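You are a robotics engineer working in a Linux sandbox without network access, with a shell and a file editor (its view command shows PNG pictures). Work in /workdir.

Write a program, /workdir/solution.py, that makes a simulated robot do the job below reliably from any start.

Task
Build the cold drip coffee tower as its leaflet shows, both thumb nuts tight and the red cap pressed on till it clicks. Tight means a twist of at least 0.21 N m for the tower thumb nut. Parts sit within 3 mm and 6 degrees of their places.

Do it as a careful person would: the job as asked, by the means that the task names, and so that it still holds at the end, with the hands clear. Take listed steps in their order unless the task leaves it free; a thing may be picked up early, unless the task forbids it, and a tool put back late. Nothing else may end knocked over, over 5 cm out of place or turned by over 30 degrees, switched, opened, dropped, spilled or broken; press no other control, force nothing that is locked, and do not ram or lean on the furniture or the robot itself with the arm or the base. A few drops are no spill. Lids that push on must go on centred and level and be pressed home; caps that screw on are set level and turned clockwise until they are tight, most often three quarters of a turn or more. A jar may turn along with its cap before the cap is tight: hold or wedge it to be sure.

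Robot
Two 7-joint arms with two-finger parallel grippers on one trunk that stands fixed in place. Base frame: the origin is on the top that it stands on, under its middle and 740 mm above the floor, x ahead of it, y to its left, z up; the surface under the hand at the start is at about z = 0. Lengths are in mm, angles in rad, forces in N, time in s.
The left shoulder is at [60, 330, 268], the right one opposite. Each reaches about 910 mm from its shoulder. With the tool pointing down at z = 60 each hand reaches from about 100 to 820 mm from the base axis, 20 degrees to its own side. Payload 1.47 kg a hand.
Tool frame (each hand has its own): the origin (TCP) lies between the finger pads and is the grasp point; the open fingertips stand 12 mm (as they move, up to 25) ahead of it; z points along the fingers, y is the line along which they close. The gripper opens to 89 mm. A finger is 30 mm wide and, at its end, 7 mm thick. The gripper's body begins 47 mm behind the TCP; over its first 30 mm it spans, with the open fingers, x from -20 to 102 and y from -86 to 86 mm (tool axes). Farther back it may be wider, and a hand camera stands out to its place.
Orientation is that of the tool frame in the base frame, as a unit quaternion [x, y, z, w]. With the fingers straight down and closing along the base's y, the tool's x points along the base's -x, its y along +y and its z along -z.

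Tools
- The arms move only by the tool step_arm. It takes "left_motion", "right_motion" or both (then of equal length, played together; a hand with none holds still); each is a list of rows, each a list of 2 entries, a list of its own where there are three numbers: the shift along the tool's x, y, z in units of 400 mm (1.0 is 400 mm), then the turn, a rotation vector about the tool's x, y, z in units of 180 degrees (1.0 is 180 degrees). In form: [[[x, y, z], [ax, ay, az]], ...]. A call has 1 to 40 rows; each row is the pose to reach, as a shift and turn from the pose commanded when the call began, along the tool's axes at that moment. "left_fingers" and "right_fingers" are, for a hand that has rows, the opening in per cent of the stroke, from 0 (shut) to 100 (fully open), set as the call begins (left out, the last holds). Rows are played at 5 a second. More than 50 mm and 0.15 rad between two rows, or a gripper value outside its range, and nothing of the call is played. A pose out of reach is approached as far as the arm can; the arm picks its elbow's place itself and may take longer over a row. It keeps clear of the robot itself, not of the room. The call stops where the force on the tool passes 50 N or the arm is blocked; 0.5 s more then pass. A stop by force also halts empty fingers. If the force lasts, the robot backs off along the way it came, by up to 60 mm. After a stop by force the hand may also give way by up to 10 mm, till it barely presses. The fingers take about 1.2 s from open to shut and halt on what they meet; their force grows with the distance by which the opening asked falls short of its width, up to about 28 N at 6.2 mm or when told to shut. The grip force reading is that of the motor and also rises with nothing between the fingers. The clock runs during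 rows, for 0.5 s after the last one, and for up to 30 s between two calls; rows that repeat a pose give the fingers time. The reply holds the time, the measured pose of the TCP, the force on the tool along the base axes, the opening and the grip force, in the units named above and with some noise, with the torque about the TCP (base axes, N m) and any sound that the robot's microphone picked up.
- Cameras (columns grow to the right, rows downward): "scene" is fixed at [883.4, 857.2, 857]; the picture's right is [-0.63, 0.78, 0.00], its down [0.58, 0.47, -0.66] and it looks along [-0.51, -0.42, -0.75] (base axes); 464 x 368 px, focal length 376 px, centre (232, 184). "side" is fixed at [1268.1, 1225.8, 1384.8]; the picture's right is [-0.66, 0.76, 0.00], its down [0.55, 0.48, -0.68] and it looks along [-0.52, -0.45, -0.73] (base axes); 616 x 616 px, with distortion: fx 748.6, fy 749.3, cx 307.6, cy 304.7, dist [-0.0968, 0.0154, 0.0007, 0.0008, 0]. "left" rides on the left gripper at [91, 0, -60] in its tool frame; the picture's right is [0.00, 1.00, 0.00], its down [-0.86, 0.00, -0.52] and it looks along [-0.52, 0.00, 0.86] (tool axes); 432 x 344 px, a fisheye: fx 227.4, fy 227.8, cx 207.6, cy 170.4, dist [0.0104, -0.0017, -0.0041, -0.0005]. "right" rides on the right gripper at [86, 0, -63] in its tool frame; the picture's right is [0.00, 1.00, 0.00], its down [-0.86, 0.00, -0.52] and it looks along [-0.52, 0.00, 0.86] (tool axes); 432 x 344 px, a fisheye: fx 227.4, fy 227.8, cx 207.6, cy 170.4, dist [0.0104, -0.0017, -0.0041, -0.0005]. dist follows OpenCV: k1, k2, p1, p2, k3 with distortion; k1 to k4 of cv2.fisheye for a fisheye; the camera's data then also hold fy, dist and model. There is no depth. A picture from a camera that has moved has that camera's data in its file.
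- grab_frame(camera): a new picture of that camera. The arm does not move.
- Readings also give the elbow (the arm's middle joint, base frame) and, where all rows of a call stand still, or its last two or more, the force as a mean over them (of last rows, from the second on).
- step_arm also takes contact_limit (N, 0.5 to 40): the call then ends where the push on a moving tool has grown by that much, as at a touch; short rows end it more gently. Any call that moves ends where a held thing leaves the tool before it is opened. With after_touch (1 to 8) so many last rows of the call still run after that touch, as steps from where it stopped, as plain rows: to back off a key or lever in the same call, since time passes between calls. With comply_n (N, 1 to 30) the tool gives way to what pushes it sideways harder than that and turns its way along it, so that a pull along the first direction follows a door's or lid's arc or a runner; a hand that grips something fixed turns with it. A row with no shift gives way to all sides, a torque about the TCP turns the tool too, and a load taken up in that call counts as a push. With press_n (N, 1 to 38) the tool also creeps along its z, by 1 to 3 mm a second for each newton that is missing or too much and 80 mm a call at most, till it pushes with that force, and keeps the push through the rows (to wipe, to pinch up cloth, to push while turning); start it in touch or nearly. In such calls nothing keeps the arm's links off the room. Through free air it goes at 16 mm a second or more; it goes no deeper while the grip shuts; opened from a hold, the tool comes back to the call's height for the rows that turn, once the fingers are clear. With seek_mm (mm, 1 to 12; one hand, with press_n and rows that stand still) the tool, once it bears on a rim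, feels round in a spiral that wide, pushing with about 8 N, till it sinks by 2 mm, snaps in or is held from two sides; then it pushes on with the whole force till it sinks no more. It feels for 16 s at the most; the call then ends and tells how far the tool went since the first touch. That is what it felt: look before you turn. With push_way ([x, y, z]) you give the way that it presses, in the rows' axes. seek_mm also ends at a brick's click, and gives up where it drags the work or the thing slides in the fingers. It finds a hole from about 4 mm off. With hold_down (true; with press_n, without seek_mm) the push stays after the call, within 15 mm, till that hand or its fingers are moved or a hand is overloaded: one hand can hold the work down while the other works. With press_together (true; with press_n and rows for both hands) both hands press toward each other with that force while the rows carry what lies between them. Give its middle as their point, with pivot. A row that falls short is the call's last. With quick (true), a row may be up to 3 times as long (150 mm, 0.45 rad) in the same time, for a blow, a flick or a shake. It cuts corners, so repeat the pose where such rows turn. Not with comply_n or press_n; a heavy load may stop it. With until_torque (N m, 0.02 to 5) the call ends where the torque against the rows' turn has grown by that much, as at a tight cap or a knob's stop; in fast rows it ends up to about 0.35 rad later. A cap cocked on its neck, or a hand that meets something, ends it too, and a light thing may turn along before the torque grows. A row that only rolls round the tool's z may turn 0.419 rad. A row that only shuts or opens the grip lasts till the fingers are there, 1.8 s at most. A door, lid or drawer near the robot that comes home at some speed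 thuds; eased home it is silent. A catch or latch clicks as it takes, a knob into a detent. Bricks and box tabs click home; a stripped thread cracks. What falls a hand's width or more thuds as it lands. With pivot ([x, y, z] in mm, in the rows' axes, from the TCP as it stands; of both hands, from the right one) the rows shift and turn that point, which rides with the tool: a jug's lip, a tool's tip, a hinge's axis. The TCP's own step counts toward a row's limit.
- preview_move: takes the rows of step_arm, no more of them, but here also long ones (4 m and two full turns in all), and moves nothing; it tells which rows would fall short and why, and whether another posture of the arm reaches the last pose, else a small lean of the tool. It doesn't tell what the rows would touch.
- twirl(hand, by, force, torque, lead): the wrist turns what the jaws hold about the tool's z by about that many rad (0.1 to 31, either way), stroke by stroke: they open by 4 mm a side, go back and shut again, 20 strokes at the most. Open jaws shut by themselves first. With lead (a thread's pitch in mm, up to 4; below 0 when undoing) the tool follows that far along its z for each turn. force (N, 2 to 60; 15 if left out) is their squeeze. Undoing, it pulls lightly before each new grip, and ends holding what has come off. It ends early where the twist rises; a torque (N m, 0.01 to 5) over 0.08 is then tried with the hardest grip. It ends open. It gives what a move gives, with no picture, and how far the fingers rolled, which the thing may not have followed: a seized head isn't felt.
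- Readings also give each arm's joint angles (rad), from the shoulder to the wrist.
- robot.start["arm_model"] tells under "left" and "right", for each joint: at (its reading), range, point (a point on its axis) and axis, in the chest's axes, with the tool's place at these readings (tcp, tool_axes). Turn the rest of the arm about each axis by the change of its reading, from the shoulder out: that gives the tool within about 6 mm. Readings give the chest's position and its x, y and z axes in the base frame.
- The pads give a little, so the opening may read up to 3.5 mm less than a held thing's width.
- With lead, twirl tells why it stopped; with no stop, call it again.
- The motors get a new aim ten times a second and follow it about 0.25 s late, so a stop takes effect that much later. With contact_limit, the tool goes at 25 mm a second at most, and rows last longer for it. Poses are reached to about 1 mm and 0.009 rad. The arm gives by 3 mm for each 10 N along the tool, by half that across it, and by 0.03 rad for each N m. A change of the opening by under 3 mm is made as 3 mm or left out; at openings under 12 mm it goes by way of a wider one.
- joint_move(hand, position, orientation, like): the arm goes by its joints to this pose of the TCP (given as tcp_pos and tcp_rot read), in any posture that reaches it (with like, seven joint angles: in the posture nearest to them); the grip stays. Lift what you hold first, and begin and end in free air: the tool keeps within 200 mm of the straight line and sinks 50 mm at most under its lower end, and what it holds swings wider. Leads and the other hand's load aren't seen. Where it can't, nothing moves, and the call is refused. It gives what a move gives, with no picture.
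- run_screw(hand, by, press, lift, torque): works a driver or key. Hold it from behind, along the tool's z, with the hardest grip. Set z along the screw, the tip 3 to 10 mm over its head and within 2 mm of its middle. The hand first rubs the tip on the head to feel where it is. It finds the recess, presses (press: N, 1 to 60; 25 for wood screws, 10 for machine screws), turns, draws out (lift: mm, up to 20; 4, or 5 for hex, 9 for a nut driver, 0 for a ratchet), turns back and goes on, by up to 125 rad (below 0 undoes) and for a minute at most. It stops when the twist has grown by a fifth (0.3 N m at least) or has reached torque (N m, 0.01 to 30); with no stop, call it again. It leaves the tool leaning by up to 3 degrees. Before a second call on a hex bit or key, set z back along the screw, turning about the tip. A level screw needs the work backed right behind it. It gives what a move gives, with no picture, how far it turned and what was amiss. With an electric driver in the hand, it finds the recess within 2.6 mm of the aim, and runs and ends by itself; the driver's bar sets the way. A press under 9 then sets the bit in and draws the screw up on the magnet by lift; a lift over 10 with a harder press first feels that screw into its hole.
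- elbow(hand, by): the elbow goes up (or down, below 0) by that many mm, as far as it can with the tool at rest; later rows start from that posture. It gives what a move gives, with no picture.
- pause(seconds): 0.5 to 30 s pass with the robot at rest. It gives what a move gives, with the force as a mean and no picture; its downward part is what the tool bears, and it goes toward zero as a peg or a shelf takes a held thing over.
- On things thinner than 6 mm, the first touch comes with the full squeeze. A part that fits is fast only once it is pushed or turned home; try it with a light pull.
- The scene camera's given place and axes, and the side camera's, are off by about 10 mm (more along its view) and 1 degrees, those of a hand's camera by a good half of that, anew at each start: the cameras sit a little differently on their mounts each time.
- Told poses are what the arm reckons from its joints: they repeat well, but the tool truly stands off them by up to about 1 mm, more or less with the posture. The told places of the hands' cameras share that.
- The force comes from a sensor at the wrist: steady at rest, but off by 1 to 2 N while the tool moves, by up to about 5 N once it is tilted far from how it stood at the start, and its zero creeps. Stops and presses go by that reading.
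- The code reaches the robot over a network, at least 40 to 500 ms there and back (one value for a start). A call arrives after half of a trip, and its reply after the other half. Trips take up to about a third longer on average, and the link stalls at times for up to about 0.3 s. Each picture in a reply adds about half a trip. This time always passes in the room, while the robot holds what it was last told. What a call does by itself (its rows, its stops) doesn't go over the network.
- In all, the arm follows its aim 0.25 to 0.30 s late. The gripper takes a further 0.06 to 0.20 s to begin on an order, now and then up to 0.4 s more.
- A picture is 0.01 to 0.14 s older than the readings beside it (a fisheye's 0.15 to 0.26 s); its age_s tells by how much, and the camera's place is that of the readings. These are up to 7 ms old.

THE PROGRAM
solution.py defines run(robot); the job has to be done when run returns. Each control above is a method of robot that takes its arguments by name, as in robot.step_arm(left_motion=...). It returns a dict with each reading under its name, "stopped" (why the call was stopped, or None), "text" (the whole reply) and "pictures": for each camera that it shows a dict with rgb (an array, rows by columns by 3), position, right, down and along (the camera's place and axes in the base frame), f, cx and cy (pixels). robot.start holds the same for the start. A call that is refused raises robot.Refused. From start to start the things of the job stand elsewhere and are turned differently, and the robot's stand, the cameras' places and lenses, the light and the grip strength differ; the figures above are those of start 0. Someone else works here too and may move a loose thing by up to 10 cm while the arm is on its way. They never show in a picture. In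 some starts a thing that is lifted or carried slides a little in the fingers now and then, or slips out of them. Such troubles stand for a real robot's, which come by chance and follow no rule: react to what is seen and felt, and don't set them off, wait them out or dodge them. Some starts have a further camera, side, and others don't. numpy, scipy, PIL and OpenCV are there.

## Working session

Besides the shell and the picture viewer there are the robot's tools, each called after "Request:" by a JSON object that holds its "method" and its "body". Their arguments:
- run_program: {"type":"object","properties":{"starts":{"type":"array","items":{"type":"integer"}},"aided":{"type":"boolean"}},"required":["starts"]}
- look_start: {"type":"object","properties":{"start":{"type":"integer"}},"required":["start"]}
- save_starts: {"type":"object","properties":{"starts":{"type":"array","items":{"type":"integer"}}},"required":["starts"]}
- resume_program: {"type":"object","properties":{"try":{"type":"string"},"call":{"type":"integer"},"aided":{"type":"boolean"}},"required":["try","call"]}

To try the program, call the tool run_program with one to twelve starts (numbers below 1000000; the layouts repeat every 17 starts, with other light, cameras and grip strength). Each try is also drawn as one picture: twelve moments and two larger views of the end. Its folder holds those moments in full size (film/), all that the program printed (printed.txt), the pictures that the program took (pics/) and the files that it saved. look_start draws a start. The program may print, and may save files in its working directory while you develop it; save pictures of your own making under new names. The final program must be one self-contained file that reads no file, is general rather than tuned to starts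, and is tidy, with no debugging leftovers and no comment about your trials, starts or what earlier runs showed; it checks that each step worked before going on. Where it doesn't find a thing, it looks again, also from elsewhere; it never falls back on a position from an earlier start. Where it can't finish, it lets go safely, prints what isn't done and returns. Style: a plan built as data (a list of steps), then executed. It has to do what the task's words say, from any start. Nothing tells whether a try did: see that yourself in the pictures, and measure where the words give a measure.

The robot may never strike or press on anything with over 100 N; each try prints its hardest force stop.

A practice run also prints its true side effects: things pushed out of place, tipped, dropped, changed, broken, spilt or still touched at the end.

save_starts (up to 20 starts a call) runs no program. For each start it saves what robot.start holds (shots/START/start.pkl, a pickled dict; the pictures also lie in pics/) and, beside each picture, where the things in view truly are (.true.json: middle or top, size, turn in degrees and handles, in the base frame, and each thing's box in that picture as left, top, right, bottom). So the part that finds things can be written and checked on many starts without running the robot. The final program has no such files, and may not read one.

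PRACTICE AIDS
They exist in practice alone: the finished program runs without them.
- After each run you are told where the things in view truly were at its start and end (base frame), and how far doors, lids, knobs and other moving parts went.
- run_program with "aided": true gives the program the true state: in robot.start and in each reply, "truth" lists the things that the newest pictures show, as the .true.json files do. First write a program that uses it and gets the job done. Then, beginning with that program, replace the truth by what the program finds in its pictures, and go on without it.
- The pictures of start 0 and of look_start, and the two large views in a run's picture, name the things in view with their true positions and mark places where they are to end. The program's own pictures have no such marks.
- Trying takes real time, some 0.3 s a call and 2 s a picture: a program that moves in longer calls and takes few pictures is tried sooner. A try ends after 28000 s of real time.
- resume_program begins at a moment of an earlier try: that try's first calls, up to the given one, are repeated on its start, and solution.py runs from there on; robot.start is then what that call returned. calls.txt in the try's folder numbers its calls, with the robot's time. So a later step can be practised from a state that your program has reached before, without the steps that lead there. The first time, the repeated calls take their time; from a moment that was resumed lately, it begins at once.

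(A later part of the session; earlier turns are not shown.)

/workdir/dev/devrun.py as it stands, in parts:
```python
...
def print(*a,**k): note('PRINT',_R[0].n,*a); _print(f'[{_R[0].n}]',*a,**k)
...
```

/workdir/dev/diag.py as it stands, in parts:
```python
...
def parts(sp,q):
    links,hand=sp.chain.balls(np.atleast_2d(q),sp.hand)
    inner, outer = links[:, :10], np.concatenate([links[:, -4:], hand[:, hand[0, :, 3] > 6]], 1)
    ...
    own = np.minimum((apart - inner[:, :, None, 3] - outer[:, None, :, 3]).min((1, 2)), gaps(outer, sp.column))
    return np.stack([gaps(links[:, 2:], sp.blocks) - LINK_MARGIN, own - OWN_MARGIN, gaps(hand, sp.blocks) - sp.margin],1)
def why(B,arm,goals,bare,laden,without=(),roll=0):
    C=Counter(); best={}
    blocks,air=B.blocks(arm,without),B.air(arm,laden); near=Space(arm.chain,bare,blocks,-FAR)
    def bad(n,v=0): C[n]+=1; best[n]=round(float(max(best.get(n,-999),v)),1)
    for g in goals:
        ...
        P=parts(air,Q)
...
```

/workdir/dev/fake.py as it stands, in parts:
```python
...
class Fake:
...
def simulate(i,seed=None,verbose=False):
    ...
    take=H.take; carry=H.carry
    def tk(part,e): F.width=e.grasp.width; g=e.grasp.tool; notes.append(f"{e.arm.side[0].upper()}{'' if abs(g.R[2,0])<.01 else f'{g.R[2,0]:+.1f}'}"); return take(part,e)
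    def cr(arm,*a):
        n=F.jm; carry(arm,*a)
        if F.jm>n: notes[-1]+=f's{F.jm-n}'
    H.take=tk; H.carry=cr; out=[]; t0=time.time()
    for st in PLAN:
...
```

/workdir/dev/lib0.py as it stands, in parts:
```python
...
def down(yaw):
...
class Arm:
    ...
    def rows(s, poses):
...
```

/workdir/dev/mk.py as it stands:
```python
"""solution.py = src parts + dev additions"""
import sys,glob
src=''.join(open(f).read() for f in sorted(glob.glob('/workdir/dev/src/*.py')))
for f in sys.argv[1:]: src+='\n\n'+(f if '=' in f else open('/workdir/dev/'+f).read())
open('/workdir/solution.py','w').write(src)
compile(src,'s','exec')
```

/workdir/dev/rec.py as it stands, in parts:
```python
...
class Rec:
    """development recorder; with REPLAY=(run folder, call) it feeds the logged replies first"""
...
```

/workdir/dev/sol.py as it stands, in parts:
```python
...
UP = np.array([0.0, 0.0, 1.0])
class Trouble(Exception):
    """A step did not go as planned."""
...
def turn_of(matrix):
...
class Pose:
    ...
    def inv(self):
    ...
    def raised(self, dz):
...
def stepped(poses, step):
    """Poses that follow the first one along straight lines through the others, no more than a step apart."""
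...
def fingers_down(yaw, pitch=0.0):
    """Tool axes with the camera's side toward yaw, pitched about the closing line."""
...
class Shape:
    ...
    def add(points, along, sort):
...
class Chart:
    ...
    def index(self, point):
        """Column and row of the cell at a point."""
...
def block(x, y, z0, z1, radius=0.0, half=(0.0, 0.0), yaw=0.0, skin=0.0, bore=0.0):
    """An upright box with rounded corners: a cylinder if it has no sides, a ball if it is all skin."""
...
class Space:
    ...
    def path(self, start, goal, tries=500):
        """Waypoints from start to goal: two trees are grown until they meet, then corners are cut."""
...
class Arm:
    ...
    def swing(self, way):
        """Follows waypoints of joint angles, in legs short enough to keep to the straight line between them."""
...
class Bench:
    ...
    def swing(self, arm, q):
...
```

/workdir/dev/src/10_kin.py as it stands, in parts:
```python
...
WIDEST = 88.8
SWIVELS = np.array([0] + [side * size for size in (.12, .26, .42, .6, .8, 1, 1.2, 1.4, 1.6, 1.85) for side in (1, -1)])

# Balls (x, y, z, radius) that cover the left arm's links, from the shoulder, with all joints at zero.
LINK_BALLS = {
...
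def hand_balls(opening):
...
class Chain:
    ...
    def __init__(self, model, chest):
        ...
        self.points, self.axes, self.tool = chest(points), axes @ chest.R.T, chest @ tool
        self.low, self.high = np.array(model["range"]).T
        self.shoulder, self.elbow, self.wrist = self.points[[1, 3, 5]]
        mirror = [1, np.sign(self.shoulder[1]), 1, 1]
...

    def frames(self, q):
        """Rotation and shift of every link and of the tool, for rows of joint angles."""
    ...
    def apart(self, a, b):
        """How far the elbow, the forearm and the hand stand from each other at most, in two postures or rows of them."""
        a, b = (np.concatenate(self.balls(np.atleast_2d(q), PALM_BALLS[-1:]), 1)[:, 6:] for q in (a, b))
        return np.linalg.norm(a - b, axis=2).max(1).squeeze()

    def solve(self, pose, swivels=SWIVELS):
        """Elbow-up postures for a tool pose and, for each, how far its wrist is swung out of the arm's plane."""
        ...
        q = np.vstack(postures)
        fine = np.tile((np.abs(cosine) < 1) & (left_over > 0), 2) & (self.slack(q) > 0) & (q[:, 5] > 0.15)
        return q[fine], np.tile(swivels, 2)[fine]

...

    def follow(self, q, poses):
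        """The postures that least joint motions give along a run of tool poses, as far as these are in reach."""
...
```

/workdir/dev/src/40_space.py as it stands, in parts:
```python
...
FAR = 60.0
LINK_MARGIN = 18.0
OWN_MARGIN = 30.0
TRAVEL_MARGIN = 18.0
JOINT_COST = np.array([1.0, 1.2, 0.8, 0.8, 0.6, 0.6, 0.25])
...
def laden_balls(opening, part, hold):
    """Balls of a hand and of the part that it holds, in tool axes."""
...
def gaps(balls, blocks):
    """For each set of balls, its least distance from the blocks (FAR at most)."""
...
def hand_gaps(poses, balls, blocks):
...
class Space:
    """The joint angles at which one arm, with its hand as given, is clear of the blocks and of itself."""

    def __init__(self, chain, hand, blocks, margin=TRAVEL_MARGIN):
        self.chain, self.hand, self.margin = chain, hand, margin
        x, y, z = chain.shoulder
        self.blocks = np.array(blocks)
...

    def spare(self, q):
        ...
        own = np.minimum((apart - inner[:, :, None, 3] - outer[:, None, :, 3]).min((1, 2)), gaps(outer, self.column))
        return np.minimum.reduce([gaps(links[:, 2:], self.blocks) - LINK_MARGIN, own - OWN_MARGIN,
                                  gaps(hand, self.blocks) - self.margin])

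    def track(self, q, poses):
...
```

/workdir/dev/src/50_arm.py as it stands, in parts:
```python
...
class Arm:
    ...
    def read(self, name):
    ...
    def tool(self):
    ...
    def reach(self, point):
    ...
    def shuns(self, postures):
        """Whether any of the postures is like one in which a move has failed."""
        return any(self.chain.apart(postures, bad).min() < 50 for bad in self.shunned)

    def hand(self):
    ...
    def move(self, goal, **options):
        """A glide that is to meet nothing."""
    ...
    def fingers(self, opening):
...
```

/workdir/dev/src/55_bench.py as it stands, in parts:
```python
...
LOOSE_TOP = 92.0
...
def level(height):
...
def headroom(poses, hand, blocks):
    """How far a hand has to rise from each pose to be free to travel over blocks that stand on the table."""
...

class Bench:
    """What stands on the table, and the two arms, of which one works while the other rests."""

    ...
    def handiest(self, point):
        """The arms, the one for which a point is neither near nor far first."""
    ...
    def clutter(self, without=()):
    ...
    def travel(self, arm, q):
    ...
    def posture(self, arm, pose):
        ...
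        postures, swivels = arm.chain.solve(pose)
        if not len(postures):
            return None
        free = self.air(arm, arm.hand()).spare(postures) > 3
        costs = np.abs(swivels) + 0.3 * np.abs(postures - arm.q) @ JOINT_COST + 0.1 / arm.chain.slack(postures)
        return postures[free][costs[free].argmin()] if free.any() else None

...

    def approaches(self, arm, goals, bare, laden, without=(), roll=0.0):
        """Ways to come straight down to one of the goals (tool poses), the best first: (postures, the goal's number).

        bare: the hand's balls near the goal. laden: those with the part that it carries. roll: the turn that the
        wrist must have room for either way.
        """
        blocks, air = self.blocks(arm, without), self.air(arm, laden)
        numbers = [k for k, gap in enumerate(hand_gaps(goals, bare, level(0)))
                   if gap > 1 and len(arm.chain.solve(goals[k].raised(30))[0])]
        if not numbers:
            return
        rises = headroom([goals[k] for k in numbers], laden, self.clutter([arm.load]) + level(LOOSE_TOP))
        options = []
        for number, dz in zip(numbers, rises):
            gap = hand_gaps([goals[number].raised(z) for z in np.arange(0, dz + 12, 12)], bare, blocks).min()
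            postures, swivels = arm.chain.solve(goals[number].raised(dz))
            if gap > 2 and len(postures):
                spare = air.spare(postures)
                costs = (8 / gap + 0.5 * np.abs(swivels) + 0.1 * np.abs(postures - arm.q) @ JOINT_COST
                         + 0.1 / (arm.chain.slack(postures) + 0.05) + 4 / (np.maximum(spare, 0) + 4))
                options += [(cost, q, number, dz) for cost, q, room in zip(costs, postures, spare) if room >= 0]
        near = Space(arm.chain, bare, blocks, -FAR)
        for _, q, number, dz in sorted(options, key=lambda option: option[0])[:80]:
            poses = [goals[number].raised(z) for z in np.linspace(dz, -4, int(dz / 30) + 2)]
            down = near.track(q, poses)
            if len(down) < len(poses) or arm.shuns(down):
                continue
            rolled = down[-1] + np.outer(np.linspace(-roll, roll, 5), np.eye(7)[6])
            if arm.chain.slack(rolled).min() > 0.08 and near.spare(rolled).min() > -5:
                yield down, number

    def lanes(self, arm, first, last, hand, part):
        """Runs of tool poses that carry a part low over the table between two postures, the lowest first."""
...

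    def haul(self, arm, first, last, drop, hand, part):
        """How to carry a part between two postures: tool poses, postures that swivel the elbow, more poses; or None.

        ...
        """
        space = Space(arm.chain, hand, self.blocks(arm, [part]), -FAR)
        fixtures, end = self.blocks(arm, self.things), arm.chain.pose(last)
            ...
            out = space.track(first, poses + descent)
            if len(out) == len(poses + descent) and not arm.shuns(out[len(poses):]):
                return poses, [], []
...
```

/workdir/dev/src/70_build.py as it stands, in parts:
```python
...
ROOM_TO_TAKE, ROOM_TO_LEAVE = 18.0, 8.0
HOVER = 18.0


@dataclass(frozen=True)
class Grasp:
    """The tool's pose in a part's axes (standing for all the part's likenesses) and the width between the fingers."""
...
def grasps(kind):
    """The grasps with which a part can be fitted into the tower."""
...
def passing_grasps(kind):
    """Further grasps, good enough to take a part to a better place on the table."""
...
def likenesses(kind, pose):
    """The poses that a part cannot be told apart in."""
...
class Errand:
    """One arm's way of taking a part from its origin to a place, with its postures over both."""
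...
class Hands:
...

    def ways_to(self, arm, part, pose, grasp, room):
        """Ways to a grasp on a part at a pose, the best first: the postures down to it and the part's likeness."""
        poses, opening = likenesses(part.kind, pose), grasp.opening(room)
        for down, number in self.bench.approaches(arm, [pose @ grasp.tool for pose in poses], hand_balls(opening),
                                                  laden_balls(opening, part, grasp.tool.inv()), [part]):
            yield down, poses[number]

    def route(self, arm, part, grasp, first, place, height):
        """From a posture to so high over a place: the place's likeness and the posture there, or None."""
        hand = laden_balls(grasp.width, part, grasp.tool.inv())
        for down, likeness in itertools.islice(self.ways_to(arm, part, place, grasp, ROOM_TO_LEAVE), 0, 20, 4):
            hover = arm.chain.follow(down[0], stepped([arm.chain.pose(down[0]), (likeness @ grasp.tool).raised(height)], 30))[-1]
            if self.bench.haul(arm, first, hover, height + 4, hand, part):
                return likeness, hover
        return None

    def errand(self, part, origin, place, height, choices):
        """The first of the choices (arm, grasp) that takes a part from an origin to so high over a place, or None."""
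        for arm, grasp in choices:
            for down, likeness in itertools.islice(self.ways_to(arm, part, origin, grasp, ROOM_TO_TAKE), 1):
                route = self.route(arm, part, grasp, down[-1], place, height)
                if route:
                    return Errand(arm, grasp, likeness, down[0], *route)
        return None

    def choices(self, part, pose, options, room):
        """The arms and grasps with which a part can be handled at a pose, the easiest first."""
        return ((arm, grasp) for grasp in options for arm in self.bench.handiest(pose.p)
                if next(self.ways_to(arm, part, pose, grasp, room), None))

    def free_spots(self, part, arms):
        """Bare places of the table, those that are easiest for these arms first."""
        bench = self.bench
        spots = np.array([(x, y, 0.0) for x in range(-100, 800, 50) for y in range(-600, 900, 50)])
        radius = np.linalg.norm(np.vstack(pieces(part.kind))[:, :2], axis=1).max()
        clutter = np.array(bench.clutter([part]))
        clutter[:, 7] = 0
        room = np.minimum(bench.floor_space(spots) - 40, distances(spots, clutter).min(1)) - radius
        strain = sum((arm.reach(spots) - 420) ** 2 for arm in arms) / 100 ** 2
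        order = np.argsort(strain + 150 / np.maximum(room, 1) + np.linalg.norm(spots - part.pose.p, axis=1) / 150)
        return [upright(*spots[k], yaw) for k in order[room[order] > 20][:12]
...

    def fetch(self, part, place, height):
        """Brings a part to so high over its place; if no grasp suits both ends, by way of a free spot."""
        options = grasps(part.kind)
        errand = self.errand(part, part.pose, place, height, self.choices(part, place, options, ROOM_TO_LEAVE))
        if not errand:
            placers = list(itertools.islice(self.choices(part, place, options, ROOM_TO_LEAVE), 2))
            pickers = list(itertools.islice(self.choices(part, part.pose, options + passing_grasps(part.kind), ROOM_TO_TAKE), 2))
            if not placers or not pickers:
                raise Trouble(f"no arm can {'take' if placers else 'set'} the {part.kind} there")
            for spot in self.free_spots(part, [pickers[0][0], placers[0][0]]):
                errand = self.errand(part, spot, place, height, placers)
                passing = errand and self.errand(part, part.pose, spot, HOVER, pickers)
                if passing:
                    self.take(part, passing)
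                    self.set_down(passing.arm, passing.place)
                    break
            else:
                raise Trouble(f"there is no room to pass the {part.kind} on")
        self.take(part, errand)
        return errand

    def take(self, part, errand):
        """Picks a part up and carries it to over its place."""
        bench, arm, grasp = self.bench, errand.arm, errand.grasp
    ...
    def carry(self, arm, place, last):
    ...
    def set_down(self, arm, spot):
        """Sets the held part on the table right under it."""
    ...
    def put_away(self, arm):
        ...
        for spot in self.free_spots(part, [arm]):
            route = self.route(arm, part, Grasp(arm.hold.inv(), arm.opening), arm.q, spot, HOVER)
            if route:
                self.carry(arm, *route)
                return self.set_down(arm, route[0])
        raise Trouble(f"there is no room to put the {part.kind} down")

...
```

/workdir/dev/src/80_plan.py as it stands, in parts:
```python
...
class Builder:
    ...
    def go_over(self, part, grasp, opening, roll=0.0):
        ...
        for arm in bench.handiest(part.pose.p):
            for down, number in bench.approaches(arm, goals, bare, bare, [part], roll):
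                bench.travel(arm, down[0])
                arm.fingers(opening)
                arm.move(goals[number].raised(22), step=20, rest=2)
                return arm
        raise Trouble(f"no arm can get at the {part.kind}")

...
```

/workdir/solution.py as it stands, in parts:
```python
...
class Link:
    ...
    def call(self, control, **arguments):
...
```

```bash
cd /workdir/dev; cp -r src old/src_021; python - <<'E'
p='src/10_kin.py'; s=open(p).read()
a=s.index('SWIVELS = '); b=s.index('\n',a)
s=s[:a]+'''SWIVELS = np.array([0] + [side * size for size in (.15, .35, .6, .9, 1.2, 1.6, 2, 2.3, 2.55, 2.75) for side in (1, -1)])'''+s[b:]
s=s.replace(" & (self.slack(q) > 0) & (q[:, 5] > 0.15)"," & (self.slack(q) > 0) & (q[:, 5] * np.cos(q[:, 4]) > -0.1)")
a=s.index('    def follow(self')
s=s[:a]+'''    def pursue(self, q, p, R):
        """Takes rows of joint angles to tool poses nearby with the least motion; also tells which get there."""
        for _ in range(3):
            *links, (tool_R, tool_p) = self.frames(q)
            axes = np.stack([link_R @ axis for (link_R, _), axis in zip(links, self.axes)], 1)
            points = np.stack([link_R @ point + t for (link_R, t), point in zip(links, self.points)], 1)
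            rates = np.concatenate([np.cross(axes, tool_p[:, None] - points) / 300, axes], 2)
            miss = np.hstack([(p - tool_p) / 300, turn_of(R @ tool_R.transpose(0, 2, 1))])
            q = q + (rates @ np.linalg.solve(rates.transpose(0, 2, 1) @ rates + 1e-4 * np.eye(6), miss[..., None]))[..., 0]
        return q, np.linalg.norm(miss, axis=1) < 0.003

    def follow(self, q, poses):
        """The postures along a run of tool poses, as far as these are in reach."""
        q, out = np.array([q], float), []
        for pose in poses:
            q, there = self.pursue(q, pose.p, pose.R)
            if not there[0]:
                break
            out.append(q)
        return np.reshape(out, (-1, 7))


'''
open(p,'w').write(s)

p='src/40_space.py'; s=open(p).read()
s=s.replace('''    """The joint angles at which one arm, with its hand as given, is clear of the blocks and of itself."""

    def __init__(self, chain, hand, blocks, margin=TRAVEL_MARGIN):
        self.chain, self.hand, self.margin = chain, hand, margin
''','''    """The joint angles at which one arm is clear of the blocks and of itself; close: the hand may touch the blocks."""

    def __init__(self, chain, hand, blocks, close=False):
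        self.chain, self.hand, self.close = chain, hand[hand[:, 3] > 6 * close], close
''')
s=s.replace('''        return np.minimum.reduce([gaps(links[:, 2:], self.blocks) - LINK_MARGIN, own - OWN_MARGIN,
                                  gaps(hand, self.blocks) - self.margin])
''','''        spare = np.minimum(gaps(links[:, 2:], self.blocks) - LINK_MARGIN, own - OWN_MARGIN)
        return spare if self.close else np.minimum(spare, gaps(hand, self.blocks) - TRAVEL_MARGIN)

    def admits(self, q):
        return (self.spare(q) > -5) & (self.chain.slack(q) > 0.08)
''')
s=s.replace('''        if not len(postures):
            return postures
        fine = (self.spare(postures) > -5) & (self.chain.slack(postures) > 0.08)
        return postures[np.cumprod(fine) > 0]
''','''        return postures[np.cumprod(self.admits(postures)) > 0] if len(postures) else postures
''')
open(p,'w').write(s)

p='src/50_arm.py'; s=open(p).read()
s=s.replace('''        """Whether any of the postures is like one in which a move has failed."""
        return any(self.chain.apart(postures, bad).min() < 50 for bad in self.shunned)
''','''        """Which of the postures are like one in which a move has failed."""
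        return np.any([np.zeros(len(postures))] + [self.chain.apart(postures, bad) < 50 for bad in self.shunned], 0)
''')
open(p,'w').write(s)
p='src/10_kin.py'; s=open(p).read()
s=s.replace("return np.linalg.norm(a - b, axis=2).max(1).squeeze()","return np.linalg.norm(a - b, axis=2).max(1)")
open(p,'w').write(s)

p='src/55_bench.py'; s=open(p).read()
a=s.index('    def approaches(self'); b=s.index('    def lanes(')
s=s[:a]+'''    def approaches(self, arm, goals, bare, laden, without=(), roll=0.0):
        """Ways to come straight down from free air to one of the goals (tool poses), the best first.

        bare: the hand's balls near the goal. laden: those with the part that it carries. roll: the turn that the
        wrist must have room for either way.
        """
        chain, blocks, air = arm.chain, self.blocks(arm, without), self.air(arm, laden)
        numbers = [k for k, gap in enumerate(hand_gaps(goals, bare, level(0))) if gap > 1 and len(chain.solve(goals[k].raised(30))[0])]
        if not numbers:
            return []
        options = []
        for number, dz in zip(numbers, headroom([goals[k] for k in numbers], laden, self.clutter([arm.load]) + level(LOOSE_TOP))):
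            gap = hand_gaps([goals[number].raised(z) for z in np.arange(0, dz + 12, 12)], bare, blocks).min()
            tops, swivels = chain.solve(goals[number].raised(dz))
            if gap > 2 and len(tops):
                options += [(q, number, dz, 8 / gap + awkwardness(swivel))
                            for q, swivel, spare in zip(tops, swivels, air.spare(tops)) if spare >= 0]
        if not options:
            return []
        tops, numbers, rises, costs = (np.array(column) for column in zip(*options))
        places, axes = (np.array([getattr(goals[k], name) for k in numbers]) for name in "pR")
        near, q, fine, checked = Space(chain, bare, blocks, close=True), tops, ~arm.shuns(tops), [tops]
        for share in np.linspace(1, 0, 7)[1:]:
            q, there = chain.pursue(q, places + np.outer(share * (rises + 4) - 4, UP), axes)
            fine &= there & ~arm.shuns(q)
            checked.append(q)
        checked = checked[::3] + [q + angle * np.eye(7)[6] for angle in (-roll, roll) if roll]
        spare, slack = (np.min([measure(each) for each in checked], 0) for measure in (near.spare, chain.slack))
        costs += 0.15 / np.maximum(slack, 0.01) + 6 / (np.maximum(spare, -5) + 8)
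        return [Approach(costs[k], numbers[k], tops[k], q[k]) for k in np.argsort(costs) if fine[k] and spare[k] > -3 and slack[k] > 0.1]

'''+s[b:]
s=s.replace('''class Bench:''','''def awkwardness(swivels):
    """A posture is easiest with the wrist in the arm's plane, and nearly as easy with the wrist turned right over."""
    return np.minimum(0.5 * np.abs(swivels), 0.3 + 0.5 * (np.pi - np.abs(swivels)))


@dataclass(frozen=True)
class Approach:
    """A way straight down to the goal of this number, from one posture to another."""
    cost: float
    number: int
    top: np.ndarray
    bottom: np.ndarray


class Bench:''')
s=s.replace("costs = np.abs(swivels) + 0.3","costs = 2 * awkwardness(swivels) + 0.3")
s=s.replace("self.blocks(arm, [part]), -FAR)","self.blocks(arm, [part]), close=True)")
s=s.replace("not arm.shuns(out[len(poses):]):","not arm.shuns(out[len(poses):]).any():")
open(p,'w').write(s)

p='src/70_build.py'; s=open(p).read()
a=s.index('    def ways_to(self'); b=s.index('    def free_spots(')
s=s[:a]+'''    def ways_to(self, arm, part, pose, grasp, room):
        """Approaches to a grasp on a part at a pose; their numbers are those of its likenesses."""
        opening = grasp.opening(room)
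        return self.bench.approaches(arm, [likeness @ grasp.tool for likeness in likenesses(part.kind, pose)],
                                     hand_balls(opening), laden_balls(opening, part, grasp.tool.inv()), [part])

    def errand(self, part, arm, grasp, origin, starts, place, ends, height):
        """Joins one of the approaches to a part's origin with one of those to its place; None if none can be joined."""
        if not starts or not ends:
            return None
        hand = laden_balls(grasp.width, part, grasp.tool.inv())
        firsts, lasts = (np.float32([way.bottom for way in ways]) for ways in (starts, ends))
        costs = np.add.outer([way.cost + 0.03 * np.abs(way.top - arm.q) @ JOINT_COST for way in starts], [way.cost for way in ends])
        costs += np.abs(firsts[:, None] - lasts) @ UNLIKENESS
        for _ in range(6):
            i, j = np.unravel_index(costs.argmin(), costs.shape)
            start, end = starts[i], ends[j]
            likeness = likenesses(part.kind, place)[end.number]
            hover = arm.chain.follow(end.top, stepped([arm.chain.pose(end.top), (likeness @ grasp.tool).raised(height)], 30))
            if len(hover) and self.bench.haul(arm, start.bottom, hover[-1], height + 4, hand, part):
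                return Errand(arm, grasp, likenesses(part.kind, origin)[start.number], start.top, likeness, hover[-1])
            costs += 2 * np.outer(*(np.exp(-np.abs(rows - rows[k]) @ JOINT_COST) for rows, k in ((firsts, i), (lasts, j))))
        return None

    def choices(self, part, pose, options, room):
        """The arms and grasps with which a part can be handled at a pose, the easiest first, with their approaches."""
        for grasp in options:
            for arm in self.bench.handiest(pose.p):
                ways = self.ways_to(arm, part, pose, grasp, room)
                if ways:
                    yield arm, grasp, ways

    def delivery(self, part, origin, place, height, placers):
        """The errand of the first of the placers that can take a part from an origin, or None."""
        errands = (self.errand(part, arm, grasp, origin, self.ways_to(arm, part, origin, grasp, ROOM_TO_TAKE), place, ends, height)
                   for arm, grasp, ends in placers)
        return next(filter(None, errands), None)

    def removal(self, part, spot, pickers):
        """The errand of the first of the pickers that can take a part to a spot of the table, or None."""
        errands = (self.errand(part, arm, grasp, part.pose, starts, spot, self.ways_to(arm, part, spot, grasp, ROOM_TO_LEAVE), HOVER)
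                   for arm, grasp, starts in pickers)
        return next(filter(None, errands), None)

'''+s[b:]
a=s.index('    def fetch(self'); b=s.index('    def take(')
s=s[:a]+'''    def fetch(self, part, place, height):
        """Brings a part to so high over its place; if no grasp suits both ends, by way of a free spot."""
        options = grasps(part.kind)
        placers, again = itertools.tee(self.choices(part, place, options, ROOM_TO_LEAVE))
        errand = self.delivery(part, part.pose, place, height, placers)
        if not errand:
            placers = list(again)[:2]
            pickers = list(itertools.islice(self.choices(part, part.pose, options + passing_grasps(part.kind), ROOM_TO_TAKE), 2))
            if not placers or not pickers:
                raise Trouble(f"no arm can {'take' if placers else 'set'} the {part.kind} there")
            for spot in self.free_spots(part, [pickers[0][0], placers[0][0]]):
                errand = self.delivery(part, spot, place, height, placers)
                passing = errand and self.removal(part, spot, pickers)
                if passing:
                    self.take(part, passing)
                    self.set_down(passing.arm, passing.place)
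                    break
            else:
                raise Trouble(f"there is no room to pass the {part.kind} on")
        self.take(part, errand)
        return errand

'''+s[b:]
s=s.replace('''            route = self.route(arm, part, Grasp(arm.hold.inv(), arm.opening), arm.q, spot, HOVER)
            if route:
                self.carry(arm, *route)
                return self.set_down(arm, route[0])
''','''            errand = self.removal(part, spot, [(arm, Grasp(arm.hold.inv(), arm.opening), [Approach(0, 0, arm.q, arm.q)])])
            if errand:
                self.carry(arm, errand.place, errand.hover)
                return self.set_down(arm, errand.place)
''')
s=s.replace("HOVER = 18.0\n","HOVER = 18.0\nUNLIKENESS = np.float32([0.1, 0, 0.4, 0, 0.5, 0.1, 0.08])\n")
open(p,'w').write(s)

p='src/80_plan.py'; s=open(p).read()
s=s.replace('''            for down, number in bench.approaches(arm, goals, bare, bare, [part], roll):
                bench.travel(arm, down[0])
                arm.fingers(opening)
                arm.move(goals[number].raised(22), step=20, rest=2)
                return arm
''','''            ways = bench.approaches(arm, goals, bare, bare, [part], roll)
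            if ways:
                way = min(ways, key=lambda way: way.cost + 0.1 * np.abs(way.top - arm.q) @ JOINT_COST)
                bench.travel(arm, way.top)
                arm.fingers(opening)
                arm.move(goals[way.number].raised(22), step=20, rest=2)
                return arm
''')
open(p,'w').write(s)
p='fake.py'; s=open(p).read()
s=s.replace("""        if F.jm>n: notes[-1]+=f's{F.jm-n}'""","""        if F.jm>n: notes[-1]+=f's{F.jm-n}'
        if arm.q[5]<0: notes[-1]+='f'""")
s=s.replace("notes.append(f\"{e.arm.side[0].upper()}","notes.append(f\"{'f'*int(e.above[5]<0)}{e.arm.side[0].upper()}")
open(p,'w').write(s)
E
time ./par.sh fake.py 16 3 6 10
```

```text
16 None [244. 301.] car:fLs3f she:fLf cup:fLs3f sie:L>fLs5f spr:fLs3f sle:L+0.2s7 sle:R she:fLs1f nut:fLf tig nut:Ls4 tig jar:fLs1f val:fLs4f lid:fLf cap:L+0.2s9 pre | sim 1073s 391 calls odd 0 cpu 109s
3 None [272. 326.] car:fLf she:fLf cup:Ls5 sie:Ls8 spr:Ls7 sle:Ls4 sle:Ls4 she:Ls5 nut:Ls2 tig nut:Ls9 tig jar:Ls4 val:L+0.2s4 lid:Ls3 cap:Ls5 pre | sim 1021s 359 calls odd 0 cpu 34s
6 None [267. 394.] car:fLf she:L cup:Ls2 sie:Ls3 spr:fLf sle:fLf sle:L [[set the shelf: no arm can take the shelf there]] nut:Ls10 tig nut:L tig jar:Ls8 val:Ls5 lid:Ls6 cap:Ls7 pre | sim 949s 325 calls odd 0 cpu 46s
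10 None [195.   2.] car:R she:fLf cup:R sie:fRf spr:R sle:L sle:L she:L nut:L tig nut:R tig jar:R val:R lid:fLf cap:L pre | sim 928s 314 calls odd 0 cpu 46s
real	2m24.474s
user	3m47.376s
sys	0m9.112s
```

```bash
cd /workdir/dev; cat > probe_flip.py <<'E'
np.set_printoptions(precision=2, suppress=True, linewidth=200)
def run(robot):
    R=Rec(robot); B=Bench(R); arm=B.arms[0]; ch=arm.chain
    B.room=[block(-1170,0,0,2000,half=(1000,3000))]
    arm.move(Pose(np.array([400,380,420.]),arm.aim.R))
    def go(pose,sw):
        Q,S=ch.solve(pose,np.array([sw])); sp=B.air(arm,arm.hand()).spare(Q); k=sp.argmax(); print('go',Q[k],sp[k])
        way=Space(ch,arm.hand(),B.blocks(arm)+level(240)).path(arm.q,Q[k]); n=R.n; arm.swing(way); print('  got',arm.q,R.n-n,B.link.reading['time_s'])
    def tour(*poses):
        P=stepped([arm.aim,*poses],16); f=ch.follow(arm.q,P)
        try: arm.tour(P)
        except Trouble as e: print('T',e)
        print('tour pred',f[-1],len(f),len(P),'\n     got ',arm.q,ch.apart(f[-1],arm.q),B.link.reading['time_s'],arm.read('contact_force'))
    for sw in (2.55,-2.3):
      try:
        go(Pose(np.array([250,310,400.]),fingers_down(0)),sw)
        tour(arm.aim.raised(-130))
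        tour(Pose(np.array([350,200,270.]),fingers_down(-.3)),Pose(np.array([400,100,250.]),fingers_down(-.5)))
        tour(Pose(np.array([350,200,270.]),fingers_down(-.3)),Pose(np.array([225,330,270.]),fingers_down(0)))
        print(B.link.reading['text'][-600:])
      except Trouble as e: print('TT',e)
    try:
        tour(Pose(np.array([400,330,270.]),fingers_down(0)))
        Q,S=ch.solve(arm.aim,np.array([0.])); q=Q[np.abs(Q-arm.q).sum(1).argmin()]
        way=Space(ch,arm.hand(),B.blocks(arm),True).swivel(arm.q,q,arm.aim); print('swivel',None if way is None else np.array(way))
        if way: arm.swing(way); print(arm.q,B.link.reading['time_s'])
    except Trouble as e: print('TT',e)
E
python mk.py rec.py probe_flip.py
```

```text
(no output)
```

Request:
{"method": "run_program", "body": {"starts": [118], "aided": true}}

```text
start 118: the program crashed; ended at 2 s after 1 calls; force stops 0; side effects: none; picture: runs/021_start118/film.png
truly, at the start (base frame, mm): drip tower base middle [244.0, 301.0, 106.0], turned -80.0 degrees; amber carafe middle [494.0, 345.0, 33.0], turned -90.0 degrees; tower shelf middle [218.0, 19.0, 6.0], turned -110.0 degrees; white filter cup middle [426.0, 207.0, 27.0], turned 38.0 degrees; stemmed sieve middle [455.0, 100.0, 32.0], turned -122.0 degrees; black drip spreader middle [347.0, 99.0, 8.0], turned 26.0 degrees; brass post sleeve middle [540.0, 68.0, 33.0], turned 136.0 degrees; brass post sleeve middle [505.0, 545.0, 33.0], turned 56.0 degrees; tower shelf middle [346.0, 713.0, 6.0], turned 130.0 degrees; clear water jar middle [414.0, 545.0, 34.0], turned 94.0 degrees; drip valve middle [322.0, 515.0, 44.0], turned 117.0 degrees; wooden jar lid middle [415.0, 309.0, 8.0], turned -168.0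 degrees; tower thumb nut middle [513.0, 265.0, 8.0], turned 77.0 degrees; tower thumb nut middle [387.0, 426.0, 8.0], turned -83.0 degrees; red valve cap middle [522.0, 432.0, 8.0], turned 19.0 degrees
truly, at the end (base frame, mm): drip tower base middle [244.0, 301.0, 106.0], turned -80.0 degrees; amber carafe middle [494.0, 345.0, 33.0], turned -90.0 degrees; tower shelf middle [218.0, 19.0, 6.0], turned -110.0 degrees; white filter cup middle [426.0, 207.0, 27.0], turned 38.0 degrees; stemmed sieve middle [455.0, 100.0, 32.0], turned -122.0 degrees; black drip spreader middle [347.0, 99.0, 8.0], turned 26.0 degrees; brass post sleeve middle [540.0, 68.0, 33.0], turned 136.0 degrees; brass post sleeve middle [505.0, 545.0, 33.0], turned 56.0 degrees; tower shelf middle [346.0, 713.0, 6.0], turned 130.0 degrees; clear water jar middle [414.0, 545.0, 34.0], turned 94.0 degrees; drip valve middle [322.0, 515.0, 44.0], turned 117.0 degrees; wooden jar lid middle [415.0, 309.0, 8.0], turned -168.0 degrees; tower thumb nut middle [513.0, 265.0, 8.0], turned 77.0 degrees; tower thumb nut middle [387.0, 426.0, 8.0], turned -83.0 degrees; red valve cap middle [522.0, 432.0, 8.0], turned 19.0 degrees
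Traceback (most recent call last):
  File "solution.py", line 1964, in run
    go(Pose(np.array([250,310,400.]),fingers_down(0)),sw)
    ~~^^^^^^^^^^^^^^^^^^^^^^^^^^^^^^^^^^^^^^^^^^^^^^^^^^^
  File "solution.py", line 1955, in go
    Q,S=ch.solve(pose,np.array([sw])); sp=B.air(arm,arm.hand()).spare(Q); k=sp.argmax(); print('go',Q[k],sp[k])
                                          ~~~~~~~~~~~~~~~~~~~~~~~~~~~^^^
  File "solution.py", line 909, in spare
    inner, outer = links[:, :10], np.concatenate([links[:, -4:], hand[:, hand[0, :, 3] > 6]], 1)
                                                                         ~~~~^^^^^^^^^
IndexError: index 0 is out of bounds for axis 0 with size 0
```

```bash
cd /workdir/dev; sed -i 's/np.array(\[250,310,400.\]),fingers_down(0)),sw)/np.array([250,310,340.]),fingers_down(0)),sw)/; s/raised(-130)/raised(-80)/; s/for sw in (2.55,-2.3)/for sw in (2.75,-2.55)/' probe_flip.py; python mk.py rec.py probe_flip.py; python - <<'E'
from fake import *
import os; os.chdir('/tmp')
ns={}; exec(open('/workdir/solution.py').read(),ns); ns['run'](Fake(16))
E
```

```text
go [ 2.51  0.54 -2.73  2.17 -2.93 -1.47  2.86] 30.0
  got [ 2.51  0.54 -2.73  2.17 -2.93 -1.47  2.86] 10 21.8
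tour pred [ 2.53  0.54 -2.69  2.39 -2.9  -1.25  2.85] 6 6 
     got  [ 2.53  0.54 -2.69  2.39 -2.9  -1.25  2.85] [0.] 23.8 [0. 0. 0.]
tour pred [ 3.   -0.46 -2.1   1.61 -3.55 -1.3   3.61] 17 17 
     got  [ 1.35  0.48 -1.08  1.62 -2.71 -1.31  2.85] [152.98] 28.0 [0. 0. 0.]
tour pred [ 1.84 -0.05 -1.36  1.93 -3.2  -1.22  3.33] 7 19 
     got  [ 1.95  0.82 -2.56  2.47 -2.72 -1.42  2.3 ] [271.09] 32.6 [0. 0. 0.]
click
go [-2.    0.63  2.59  2.18  2.83 -1.52 -2.44] 30.0Traceback (most recent call last):
  File "<stdin>", line 3, in <module>
  File "<string>", line 1964, in run
  File "<string>", line 1956, in go
  File "<string>", line 1094, in swing
TypeError: 'NoneType' object is not subscriptable
```

```bash
cd /workdir/dev; python - <<'E'
s=open('probe_flip.py').read()
s=s.replace("sp=B.air(arm,arm.hand()).spare(Q); k=sp.argmax()","sp=B.air(arm,arm.hand()).spare(Q); k=np.argmax(np.minimum(sp,5)-np.abs(Q-q0).sum(1))")
s=s.replace("    def go(","    q0=arm.q\n    def go(")
s=s.replace("        go(Pose(","        if sw<0: arm.move(Pose(np.array([250,310,340.]),arm.aim.R)); arm.swing(Space(ch,arm.hand(),B.blocks(arm)+level(220)).path(arm.q,q0))\n        go(Pose(")
s=s.replace("level(240)","level(220)")
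s=s.replace("""        tour(Pose(np.array([350,200,270.]),fingers_down(-.3)),Pose(np.array([400,100,250.]),fingers_down(-.5)))
        tour(Pose(np.array([350,200,270.]),fingers_down(-.3)),Pose(np.array([225,330,270.]),fingers_down(0)))
""","""        tour(Pose(np.array([330,280,260.]),fingers_down(0)))
        tour(Pose(np.array([225,330,260.]),fingers_down(0)))
        tour(Pose(np.array([230,310,260.]),fingers_down(-1.2*np.sign(sw))))
        if sw>0: r=B.link.call('twirl',hand='left',by=3,force=20,torque=.3,lead=1.5); arm.aim=arm.tool; print(r['text'][:900])
""").replace("        print(B.link.reading['text'][-600:])\n","")
open('probe_flip.py','w').write(s)
E
python mk.py rec.py probe_flip.py; python - <<'E'
from fake import *
import os; os.chdir('/tmp')
ns={}; exec(open('/workdir/solution.py').read(),ns); ns['run'](Fake(16))
E
```

```text
go [-0.63 -0.54  0.42  2.17 -2.93 -1.47  2.86] 30.0
  got [-0.63 -0.54  0.42  2.17 -2.93 -1.47  2.86] 4 9.8
tour pred [-0.61 -0.54  0.45  2.39 -2.9  -1.25  2.85] 6 6 
     got  [-0.61 -0.54  0.45  2.39 -2.9  -1.25  2.85] [0.] 11.8 [0. 0. 0.]
tour pred [-0.69 -0.23  0.73  2.13 -2.97 -1.19  3.11] 6 6 
     got  [-1.03 -0.35  0.96  2.14 -2.84 -1.22  2.93] [39.56] 13.8 [0. 0. 0.]
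tour pred [-0.85 -0.68  0.46  2.47 -2.85 -1.3   2.58] 8 8 
     got  [-0.85 -0.68  0.46  2.47 -2.85 -1.3   2.58] [0.07] 16.200000000000003 [0. 0. 0.]
tour pred [-0.41 -0.57  0.31  2.44 -2.97 -1.25  1.74] 10 10 
     got  [-0.41 -0.57  0.31  2.44 -2.97 -1.25  1.74] [0.07] 19.000000000000004 [0. 0. 0.]

go [ 1.14 -0.63 -0.55  2.18  2.83 -1.52 -2.44] 30.0
  got [ 1.14 -0.63 -0.55  2.18  2.83 -1.52 -2.44] 7 192.4
tour pred [ 1.12 -0.64 -0.6   2.41  2.78 -1.3  -2.43] 6 6 
     got  [ 1.12 -0.64 -0.6   2.41  2.78 -1.3  -2.43] [0.] 194.4 [0. 0. 0.]
tour pred [ 1.31 -0.31 -0.91  2.14  2.88 -1.21 -2.62] 6 6 
     got  [ 1.31 -0.31 -0.91  2.14  2.88 -1.21 -2.62] [0.] 196.4 [0. 0. 0.]
tour pred [ 1.06 -0.76 -0.55  2.49  2.77 -1.35 -2.42] 8 8 
     got  [ 1.06 -0.76 -0.55  2.49  2.77 -1.35 -2.42] [0.] 198.8 [0. 0. 0.]
tour pred [ 0.65 -0.57 -0.31  2.44  2.97 -1.25 -1.51] 10 10 
     got  [ 0.65 -0.57 -0.31  2.44  2.97 -1.25 -1.51] [0.] 201.60000000000002 [0. 0. 0.]
tour pred [ 0.98  0.1  -1.05  1.86  3.23 -1.23 -3.24] 11 11 
     got  [ 1.87 -0.53 -1.43  1.9   2.6  -1.36 -2.55] [150.67] 204.60000000000002 [0. 0. 0.]
swivel None
```

Request:
{"method": "run_program", "body": {"starts": [118], "aided": true}}

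```text
start 118: the program ran to its end; ended at 59 s after 27 calls; force stops 0; side effects: none; picture: runs/022_start118/film.png
truly, at the start (base frame, mm): drip tower base middle [244.0, 301.0, 106.0], turned -80.0 degrees; amber carafe middle [494.0, 345.0, 33.0], turned -90.0 degrees; tower shelf middle [218.0, 19.0, 6.0], turned -110.0 degrees; white filter cup middle [426.0, 207.0, 27.0], turned 38.0 degrees; stemmed sieve middle [455.0, 100.0, 32.0], turned -122.0 degrees; black drip spreader middle [347.0, 99.0, 8.0], turned 26.0 degrees; brass post sleeve middle [540.0, 68.0, 33.0], turned 136.0 degrees; brass post sleeve middle [505.0, 545.0, 33.0], turned 56.0 degrees; tower shelf middle [346.0, 713.0, 6.0], turned 130.0 degrees; clear water jar middle [414.0, 545.0, 34.0], turned 94.0 degrees; drip valve middle [322.0, 515.0, 44.0], turned 117.0 degrees; wooden jar lid middle [415.0, 309.0, 8.0], turned -168.0 degrees; tower thumb nut middle [513.0, 265.0, 8.0], turned 77.0 degrees; tower thumb nut middle [387.0, 426.0, 8.0], turned -83.0 degrees; red valve cap middle [522.0, 432.0, 8.0], turned 19.0 degrees
truly, at the end (base frame, mm): drip tower base middle [244.0, 301.0, 106.0], turned -80.0 degrees; amber carafe middle [494.0, 345.0, 33.0], turned -90.0 degrees; tower shelf middle [218.0, 19.0, 6.0], turned -110.0 degrees; white filter cup middle [426.0, 207.0, 27.0], turned 38.0 degrees; stemmed sieve middle [455.0, 100.0, 32.0], turned -122.0 degrees; black drip spreader middle [347.0, 99.0, 8.0], turned 26.0 degrees; brass post sleeve middle [540.0, 68.0, 33.0], turned 136.0 degrees; brass post sleeve middle [505.0, 545.0, 33.0], turned 56.0 degrees; tower shelf middle [346.0, 713.0, 6.0], turned 130.0 degrees; clear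 water jar middle [414.0, 545.0, 34.0], turned 94.0 degrees; drip valve middle [322.0, 515.0, 44.0], turned 117.0 degrees; wooden jar lid middle [415.0, 309.0, 8.0], turned -168.0 degrees; tower thumb nut middle [513.0, 265.0, 8.0], turned 77.0 degrees; tower thumb nut middle [387.0, 426.0, 8.0], turned -83.0 degrees; red valve cap middle [522.0, 432.0, 8.0], turned 19.0 degrees
go [-0.63 -0.54  0.42  2.17 -2.93 -1.47  2.86] 30.0
  got [-0.68 -0.56  0.43  2.17 -2.91 -1.48  2.82] 4 9.8
tour pred [-0.66 -0.55  0.48  2.4  -2.89 -1.25  2.82] 6 6 
     got  [-0.94 -0.65  0.62  2.41 -2.77 -1.3   2.61] [51.86] 11.9 [-0.2 -0.2  0.5]
tour pred [-1.14 -0.41  1.01  2.15 -2.78 -1.24  2.85] 6 6 
     got  [-1.33 -0.57  1.06  2.17 -2.63 -1.31  2.66] [49.48] 14.0 [-0.2 -0.1  0.1]
tour pred [-1.09 -0.77  0.56  2.49 -2.75 -1.36  2.39] 8 8 
     got  [-1.09 -0.78  0.56  2.49 -2.75 -1.36  2.38] [2.89] 16.5 [-0.2 -0.3  0.1]
tour pred [-0.64 -0.63  0.44  2.45 -2.88 -1.28  1.58] 10 10 
     got  [-0.64 -0.62  0.43  2.45 -2.88 -1.28  1.58] [1.83] 19.5 [-0.2 -0.1  0.4]
time_s: 23.1
left_tcp_pos: [230.2, 310.2, 259.7]
left_tcp_rot: [0.825, -0.564, 0.001, 0.001]
left_contact_force: [-0.1, 0.1, 0.4]
left_mean force: [-0.01, -0.06, 0.36]
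left_moment: [0.0, -0.01, 0.0]
left_opening: 0.0
left_gripper_force: 19.2
left_joint angles: [-0.639, -0.623, 0.431, 2.45, -2.882, -1.278, 1.585]
left_elbow: [-33.0, 233.9, 534.1]
right_tcp_pos: [462.0, 13.6, 313.7]
right_tcp_rot: [-0.001, 1.0, 0.0, -0.001]
right_contact_force: [0.1, 0.1, -0.2]
right_mean force: [0.04, 0.05, -0.08]
right_moment: [-0.02, 0.01, -0.01]
right_opening: 88.8
right_gripper_force: 0.1
right_joint angles: [0.545, 0.176, 0.182, 1.583, -0.031, 1.388, -2.414]
right_elbow: [141.7, -269.0, 546.9]
chest position: [-0.1, 0.1, 268.0]
chest axes: [[1.0, 0.0, 0.0], [0.0, 1.0, 0.0], [0.0, 0.0, 1.0]]
fingers rolled: 0.0
strokes: 0
stopped: the jaws are shut, and hold nothing
go [ 1.14 -0.63 -0.55  2.18  2.83 -1.52 -2.44] 30.0
  got [ 1.16 -0.64 -0.56  2.18  2.82 -1.52 -2.43] 7 46.2
tour pred [ 1.14 -0.64 -0.61  2.41  2.78 -1.3  -2.41] 6 6 
     got  [ 1.14 -0.65 -0.61  2.41  2.77 -1.3  -2.4 ] [1.33] 48.3 [-0.2 -0.2  0.6]
tour pred [ 1.35 -0.33 -0.93  2.14  2.86 -1.22 -2.6 ] 6 6 
     got  [ 1.44 -0.37 -0.98  2.14  2.82 -1.23 -2.53] [14.85] 50.5 [0.  0.3 0.4]
tour pred [ 1.14 -0.79 -0.58  2.49  2.73 -1.37 -2.35] 8 8 
     got  [ 1.14 -0.8  -0.58  2.5   2.73 -1.37 -2.34] [1.92] 53.0 [ 0.3 -0.2  0.3]
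tour pred [ 0.73 -0.59 -0.36  2.45  2.94 -1.26 -1.45] 10 10 
     got  [ 0.74 -0.6  -0.36  2.45  2.93 -1.26 -1.44] [3.37] 55.9 [0.1 0.  0.1]
tour pred [ 1.2   0.17 -1.34  1.86  3.32 -1.24 -3.33] 11 11 
     got  [ 1.88 -0.21 -1.71  1.87  2.92 -1.25 -2.9 ] [92.6] 59.0 [ 0.  -0.9 -0.8]
swivel None
```

```bash
cd /workdir/dev
python - <<'E'
p='src/10_kin.py'; s=open(p).read()
s=s.replace('''        self.low, self.high = np.array(model["range"]).T
''','''        self.low, self.high = np.array(model["range"]).T + [SHY, -SHY]
''')
s=s.replace('''# Balls (x, y, z, radius)''','''SHY = np.array([0, 0, 0, 0.1, 0, 0, 0.35])    # so near the ends of these joints' ranges, the elbow wanders

# Balls (x, y, z, radius)''').replace("for side in (1, -1)])\n\nSHY","for side in (1, -1)])\nSHY")
open(p,'w').write(s)
s=open('diag.py').read()
s=s.replace("Space(arm.chain,bare,blocks,-FAR)","Space(arm.chain,bare,blocks,True)").replace("- sp.margin]","- (-99 if sp.close else TRAVEL_MARGIN)]")
open('diag.py','w').write(s)
E
python diag.py 6,7,pick 2,3,pick 2,3,place
```

```text
== 6 set the shelf pick [267. 394.   0.] -9.0
left [ 88. 187.   0.] 146 146 0.0 {'air own': (24, -1.9), 'air link': (18, -11.1), 'slack j5': (1, -2.8), 'slack j4': (1, 3.6)}
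left [ 88. 187.   0.] 146 146 0.0 {'slack j4': (2, -15.6), 'air link': (21, -12.4), 'air own': (14, -11.4), 'follow': (1, 0.0), 'slack j5': (2, -6.8), 'slack j7': (1, -0.2)}
left [ 88. 187.   0.] 146 146 0.0 {'air own': (17, -5.6), 'air link': (18, -7.0)}
left [ 88. 187.   0.] 146 146 0.0 {'air own': (33, -28.4), 'air link': (7, -66.6)}
left [ 88. 187.   0.] 146 146 0.0 {'air own': (29, -8.0), 'air link': (13, -19.4)}
left [ 88. 187.   0.] 146 146 0.2 {'air own': (27, -0.7), 'air link': (16, -11.9)}
left [ 88. 187.   0.] 146 146 0.2 {'air own': (23, -21.2), 'air link': (16, -21.8)}
left [ 88. 187.   0.] 146 146 0.2 {'air own': (22, -32.2), 'air link': (7, -52.6), 'noik': (1, 0.0)}
left [ 88. 187.   0.] 146 146 -0.2 {'air link': (29, -1.2), 'air own': (16, -4.2), 'slack j4': (3, -12.4)}
left [ 88. 187.   0.] 146 146 -0.2 {'air link': (18, -21.9), 'air own': (21, -21.2)}
left [ 88. 187.   0.] 146 146 -0.2 {'noik': (1, 0.0), 'slack j4': (5, -6.6), 'air link': (21, -0.0), 'air own': (9, -8.3), 'slack j1': (1, -95.5)}
right [ 88. 187.   0.] 146 518 0.0 {'air link': (19, -22.1), 'gap': (1, -43.6)}
right [ 88. 187.   0.] 146 518 0.0 {'air link': (21, -19.4), 'gap': (1, -48.8)}
right [ 88. 187.   0.] 146 518 0.0 {'gap': (2, -19.4)}
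right [ 88. 187.   0.] 146 518 0.0 {'gap': (2, -18.2)}
right [ 88. 187.   0.] 146 518 0.0 {'gap': (2, -15.4)}
right [ 88. 187.   0.] 146 518 0.2 {'gap': (2, -5.0)}
right [ 88. 187.   0.] 146 518 0.2 {'gap': (2, -12.0)}
right [ 88. 187.   0.] 146 518 0.2 {'gap': (2, -29.6)}
right [ 88. 187.   0.] 146 518 -0.2 {'gap': (2, -5.0)}
right [ 88. 187.   0.] 146 518 -0.2 {'gap': (2, -12.0)}
right [ 88. 187.   0.] 146 518 -0.2 {'gap': (1, -57.5), 'air hand': (5, -11.4), 'air link': (12, -22.9)}
== 2 set the sieve pick [303. 314.   0.] 91.0
left [169. 302.   0.] 168 113 0.0 {'air own': (387, -22.0), 'air link': (216, -21.3), 'gap': (2, 1.0)}
left [169. 302.   0.] 168 113 0.2 {'air own': (353, -15.7), 'air link': (184, -20.9), 'noik': (4, 0.0)}
left [169. 302.   0.] 168 113 -0.2 {'noik': (4, 0.0), 'air own': (230, -4.6), 'air link': (213, -7.9), 'gap': (4, -2.9)}
left [169. 302.   0.] 168 113 0.5 {'gap': (3, 0.2), 'air link': (167, -10.8), 'air own': (244, -3.4), 'noik': (5, 0.0)}
left [169. 302.   0.] 168 113 -0.5 {'noik': (5, 0.0), 'air own': (179, -0.6), 'air link': (174, -3.8), 'slack j4': (5, 7.7), 'OK': (6, 18.0), 'slack j7': (1, -2.0), 'gap': (5, -15.7)}
right [169. 302.   0.] 168 641 0.0 {'gap': (23, -65.2), 'noik': (1, 0.0)}
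right [169. 302.   0.] 168 641 0.2 {'gap': (22, -48.4), 'noik': (2, 0.0)}
right [169. 302.   0.] 168 641 -0.2 {'gap': (24, -48.2)}
right [169. 302.   0.] 168 641 0.5 {'gap': (16, -47.8), 'noik': (8, 0.0)}
right [169. 302.   0.] 168 641 -0.5 {'gap': (16, -25.0), 'noik': (8, 0.0)}
== 2 set the sieve place [303. 314.   0.] 91.0
left [303. 314.  96.] 91 244 0.0 {'air link': (367, -0.8), 'down link': (32, -11.5), 'slack j7': (11, 7.6), 'OK': (264, 4.0), 'air own': (21, -3.1), 'down own': (11, -5.3), 'gap': (2, 1.7)}
left [303. 314.  96.] 91 244 0.2 {'gap': (24, 1.0)}
left [303. 314.  96.] 91 244 -0.2 {'gap': (24, 1.0)}
left [303. 314.  96.] 91 244 0.5 {'gap': (24, -0.6)}
left [303. 314.  96.] 91 244 -0.5 {'gap': (24, -0.6)}
right [303. 314.  96.] 91 688 0.0 {'noik up': (19, 80.0), 'gap': (3, 1.7), 'noik': (2, 0.0)}
right [303. 314.  96.] 91 688 0.2 {'gap': (13, 1.0), 'noik': (11, 0.0)}
right [303. 314.  96.] 91 688 -0.2 {'noik': (11, 0.0), 'gap': (13, 1.0)}
right [303. 314.  96.] 91 688 0.5 {'gap': (12, -0.6), 'noik': (12, 0.0)}
right [303. 314.  96.] 91 688 -0.5 {'noik': (12, 0.0), 'gap': (12, -0.6)}
```

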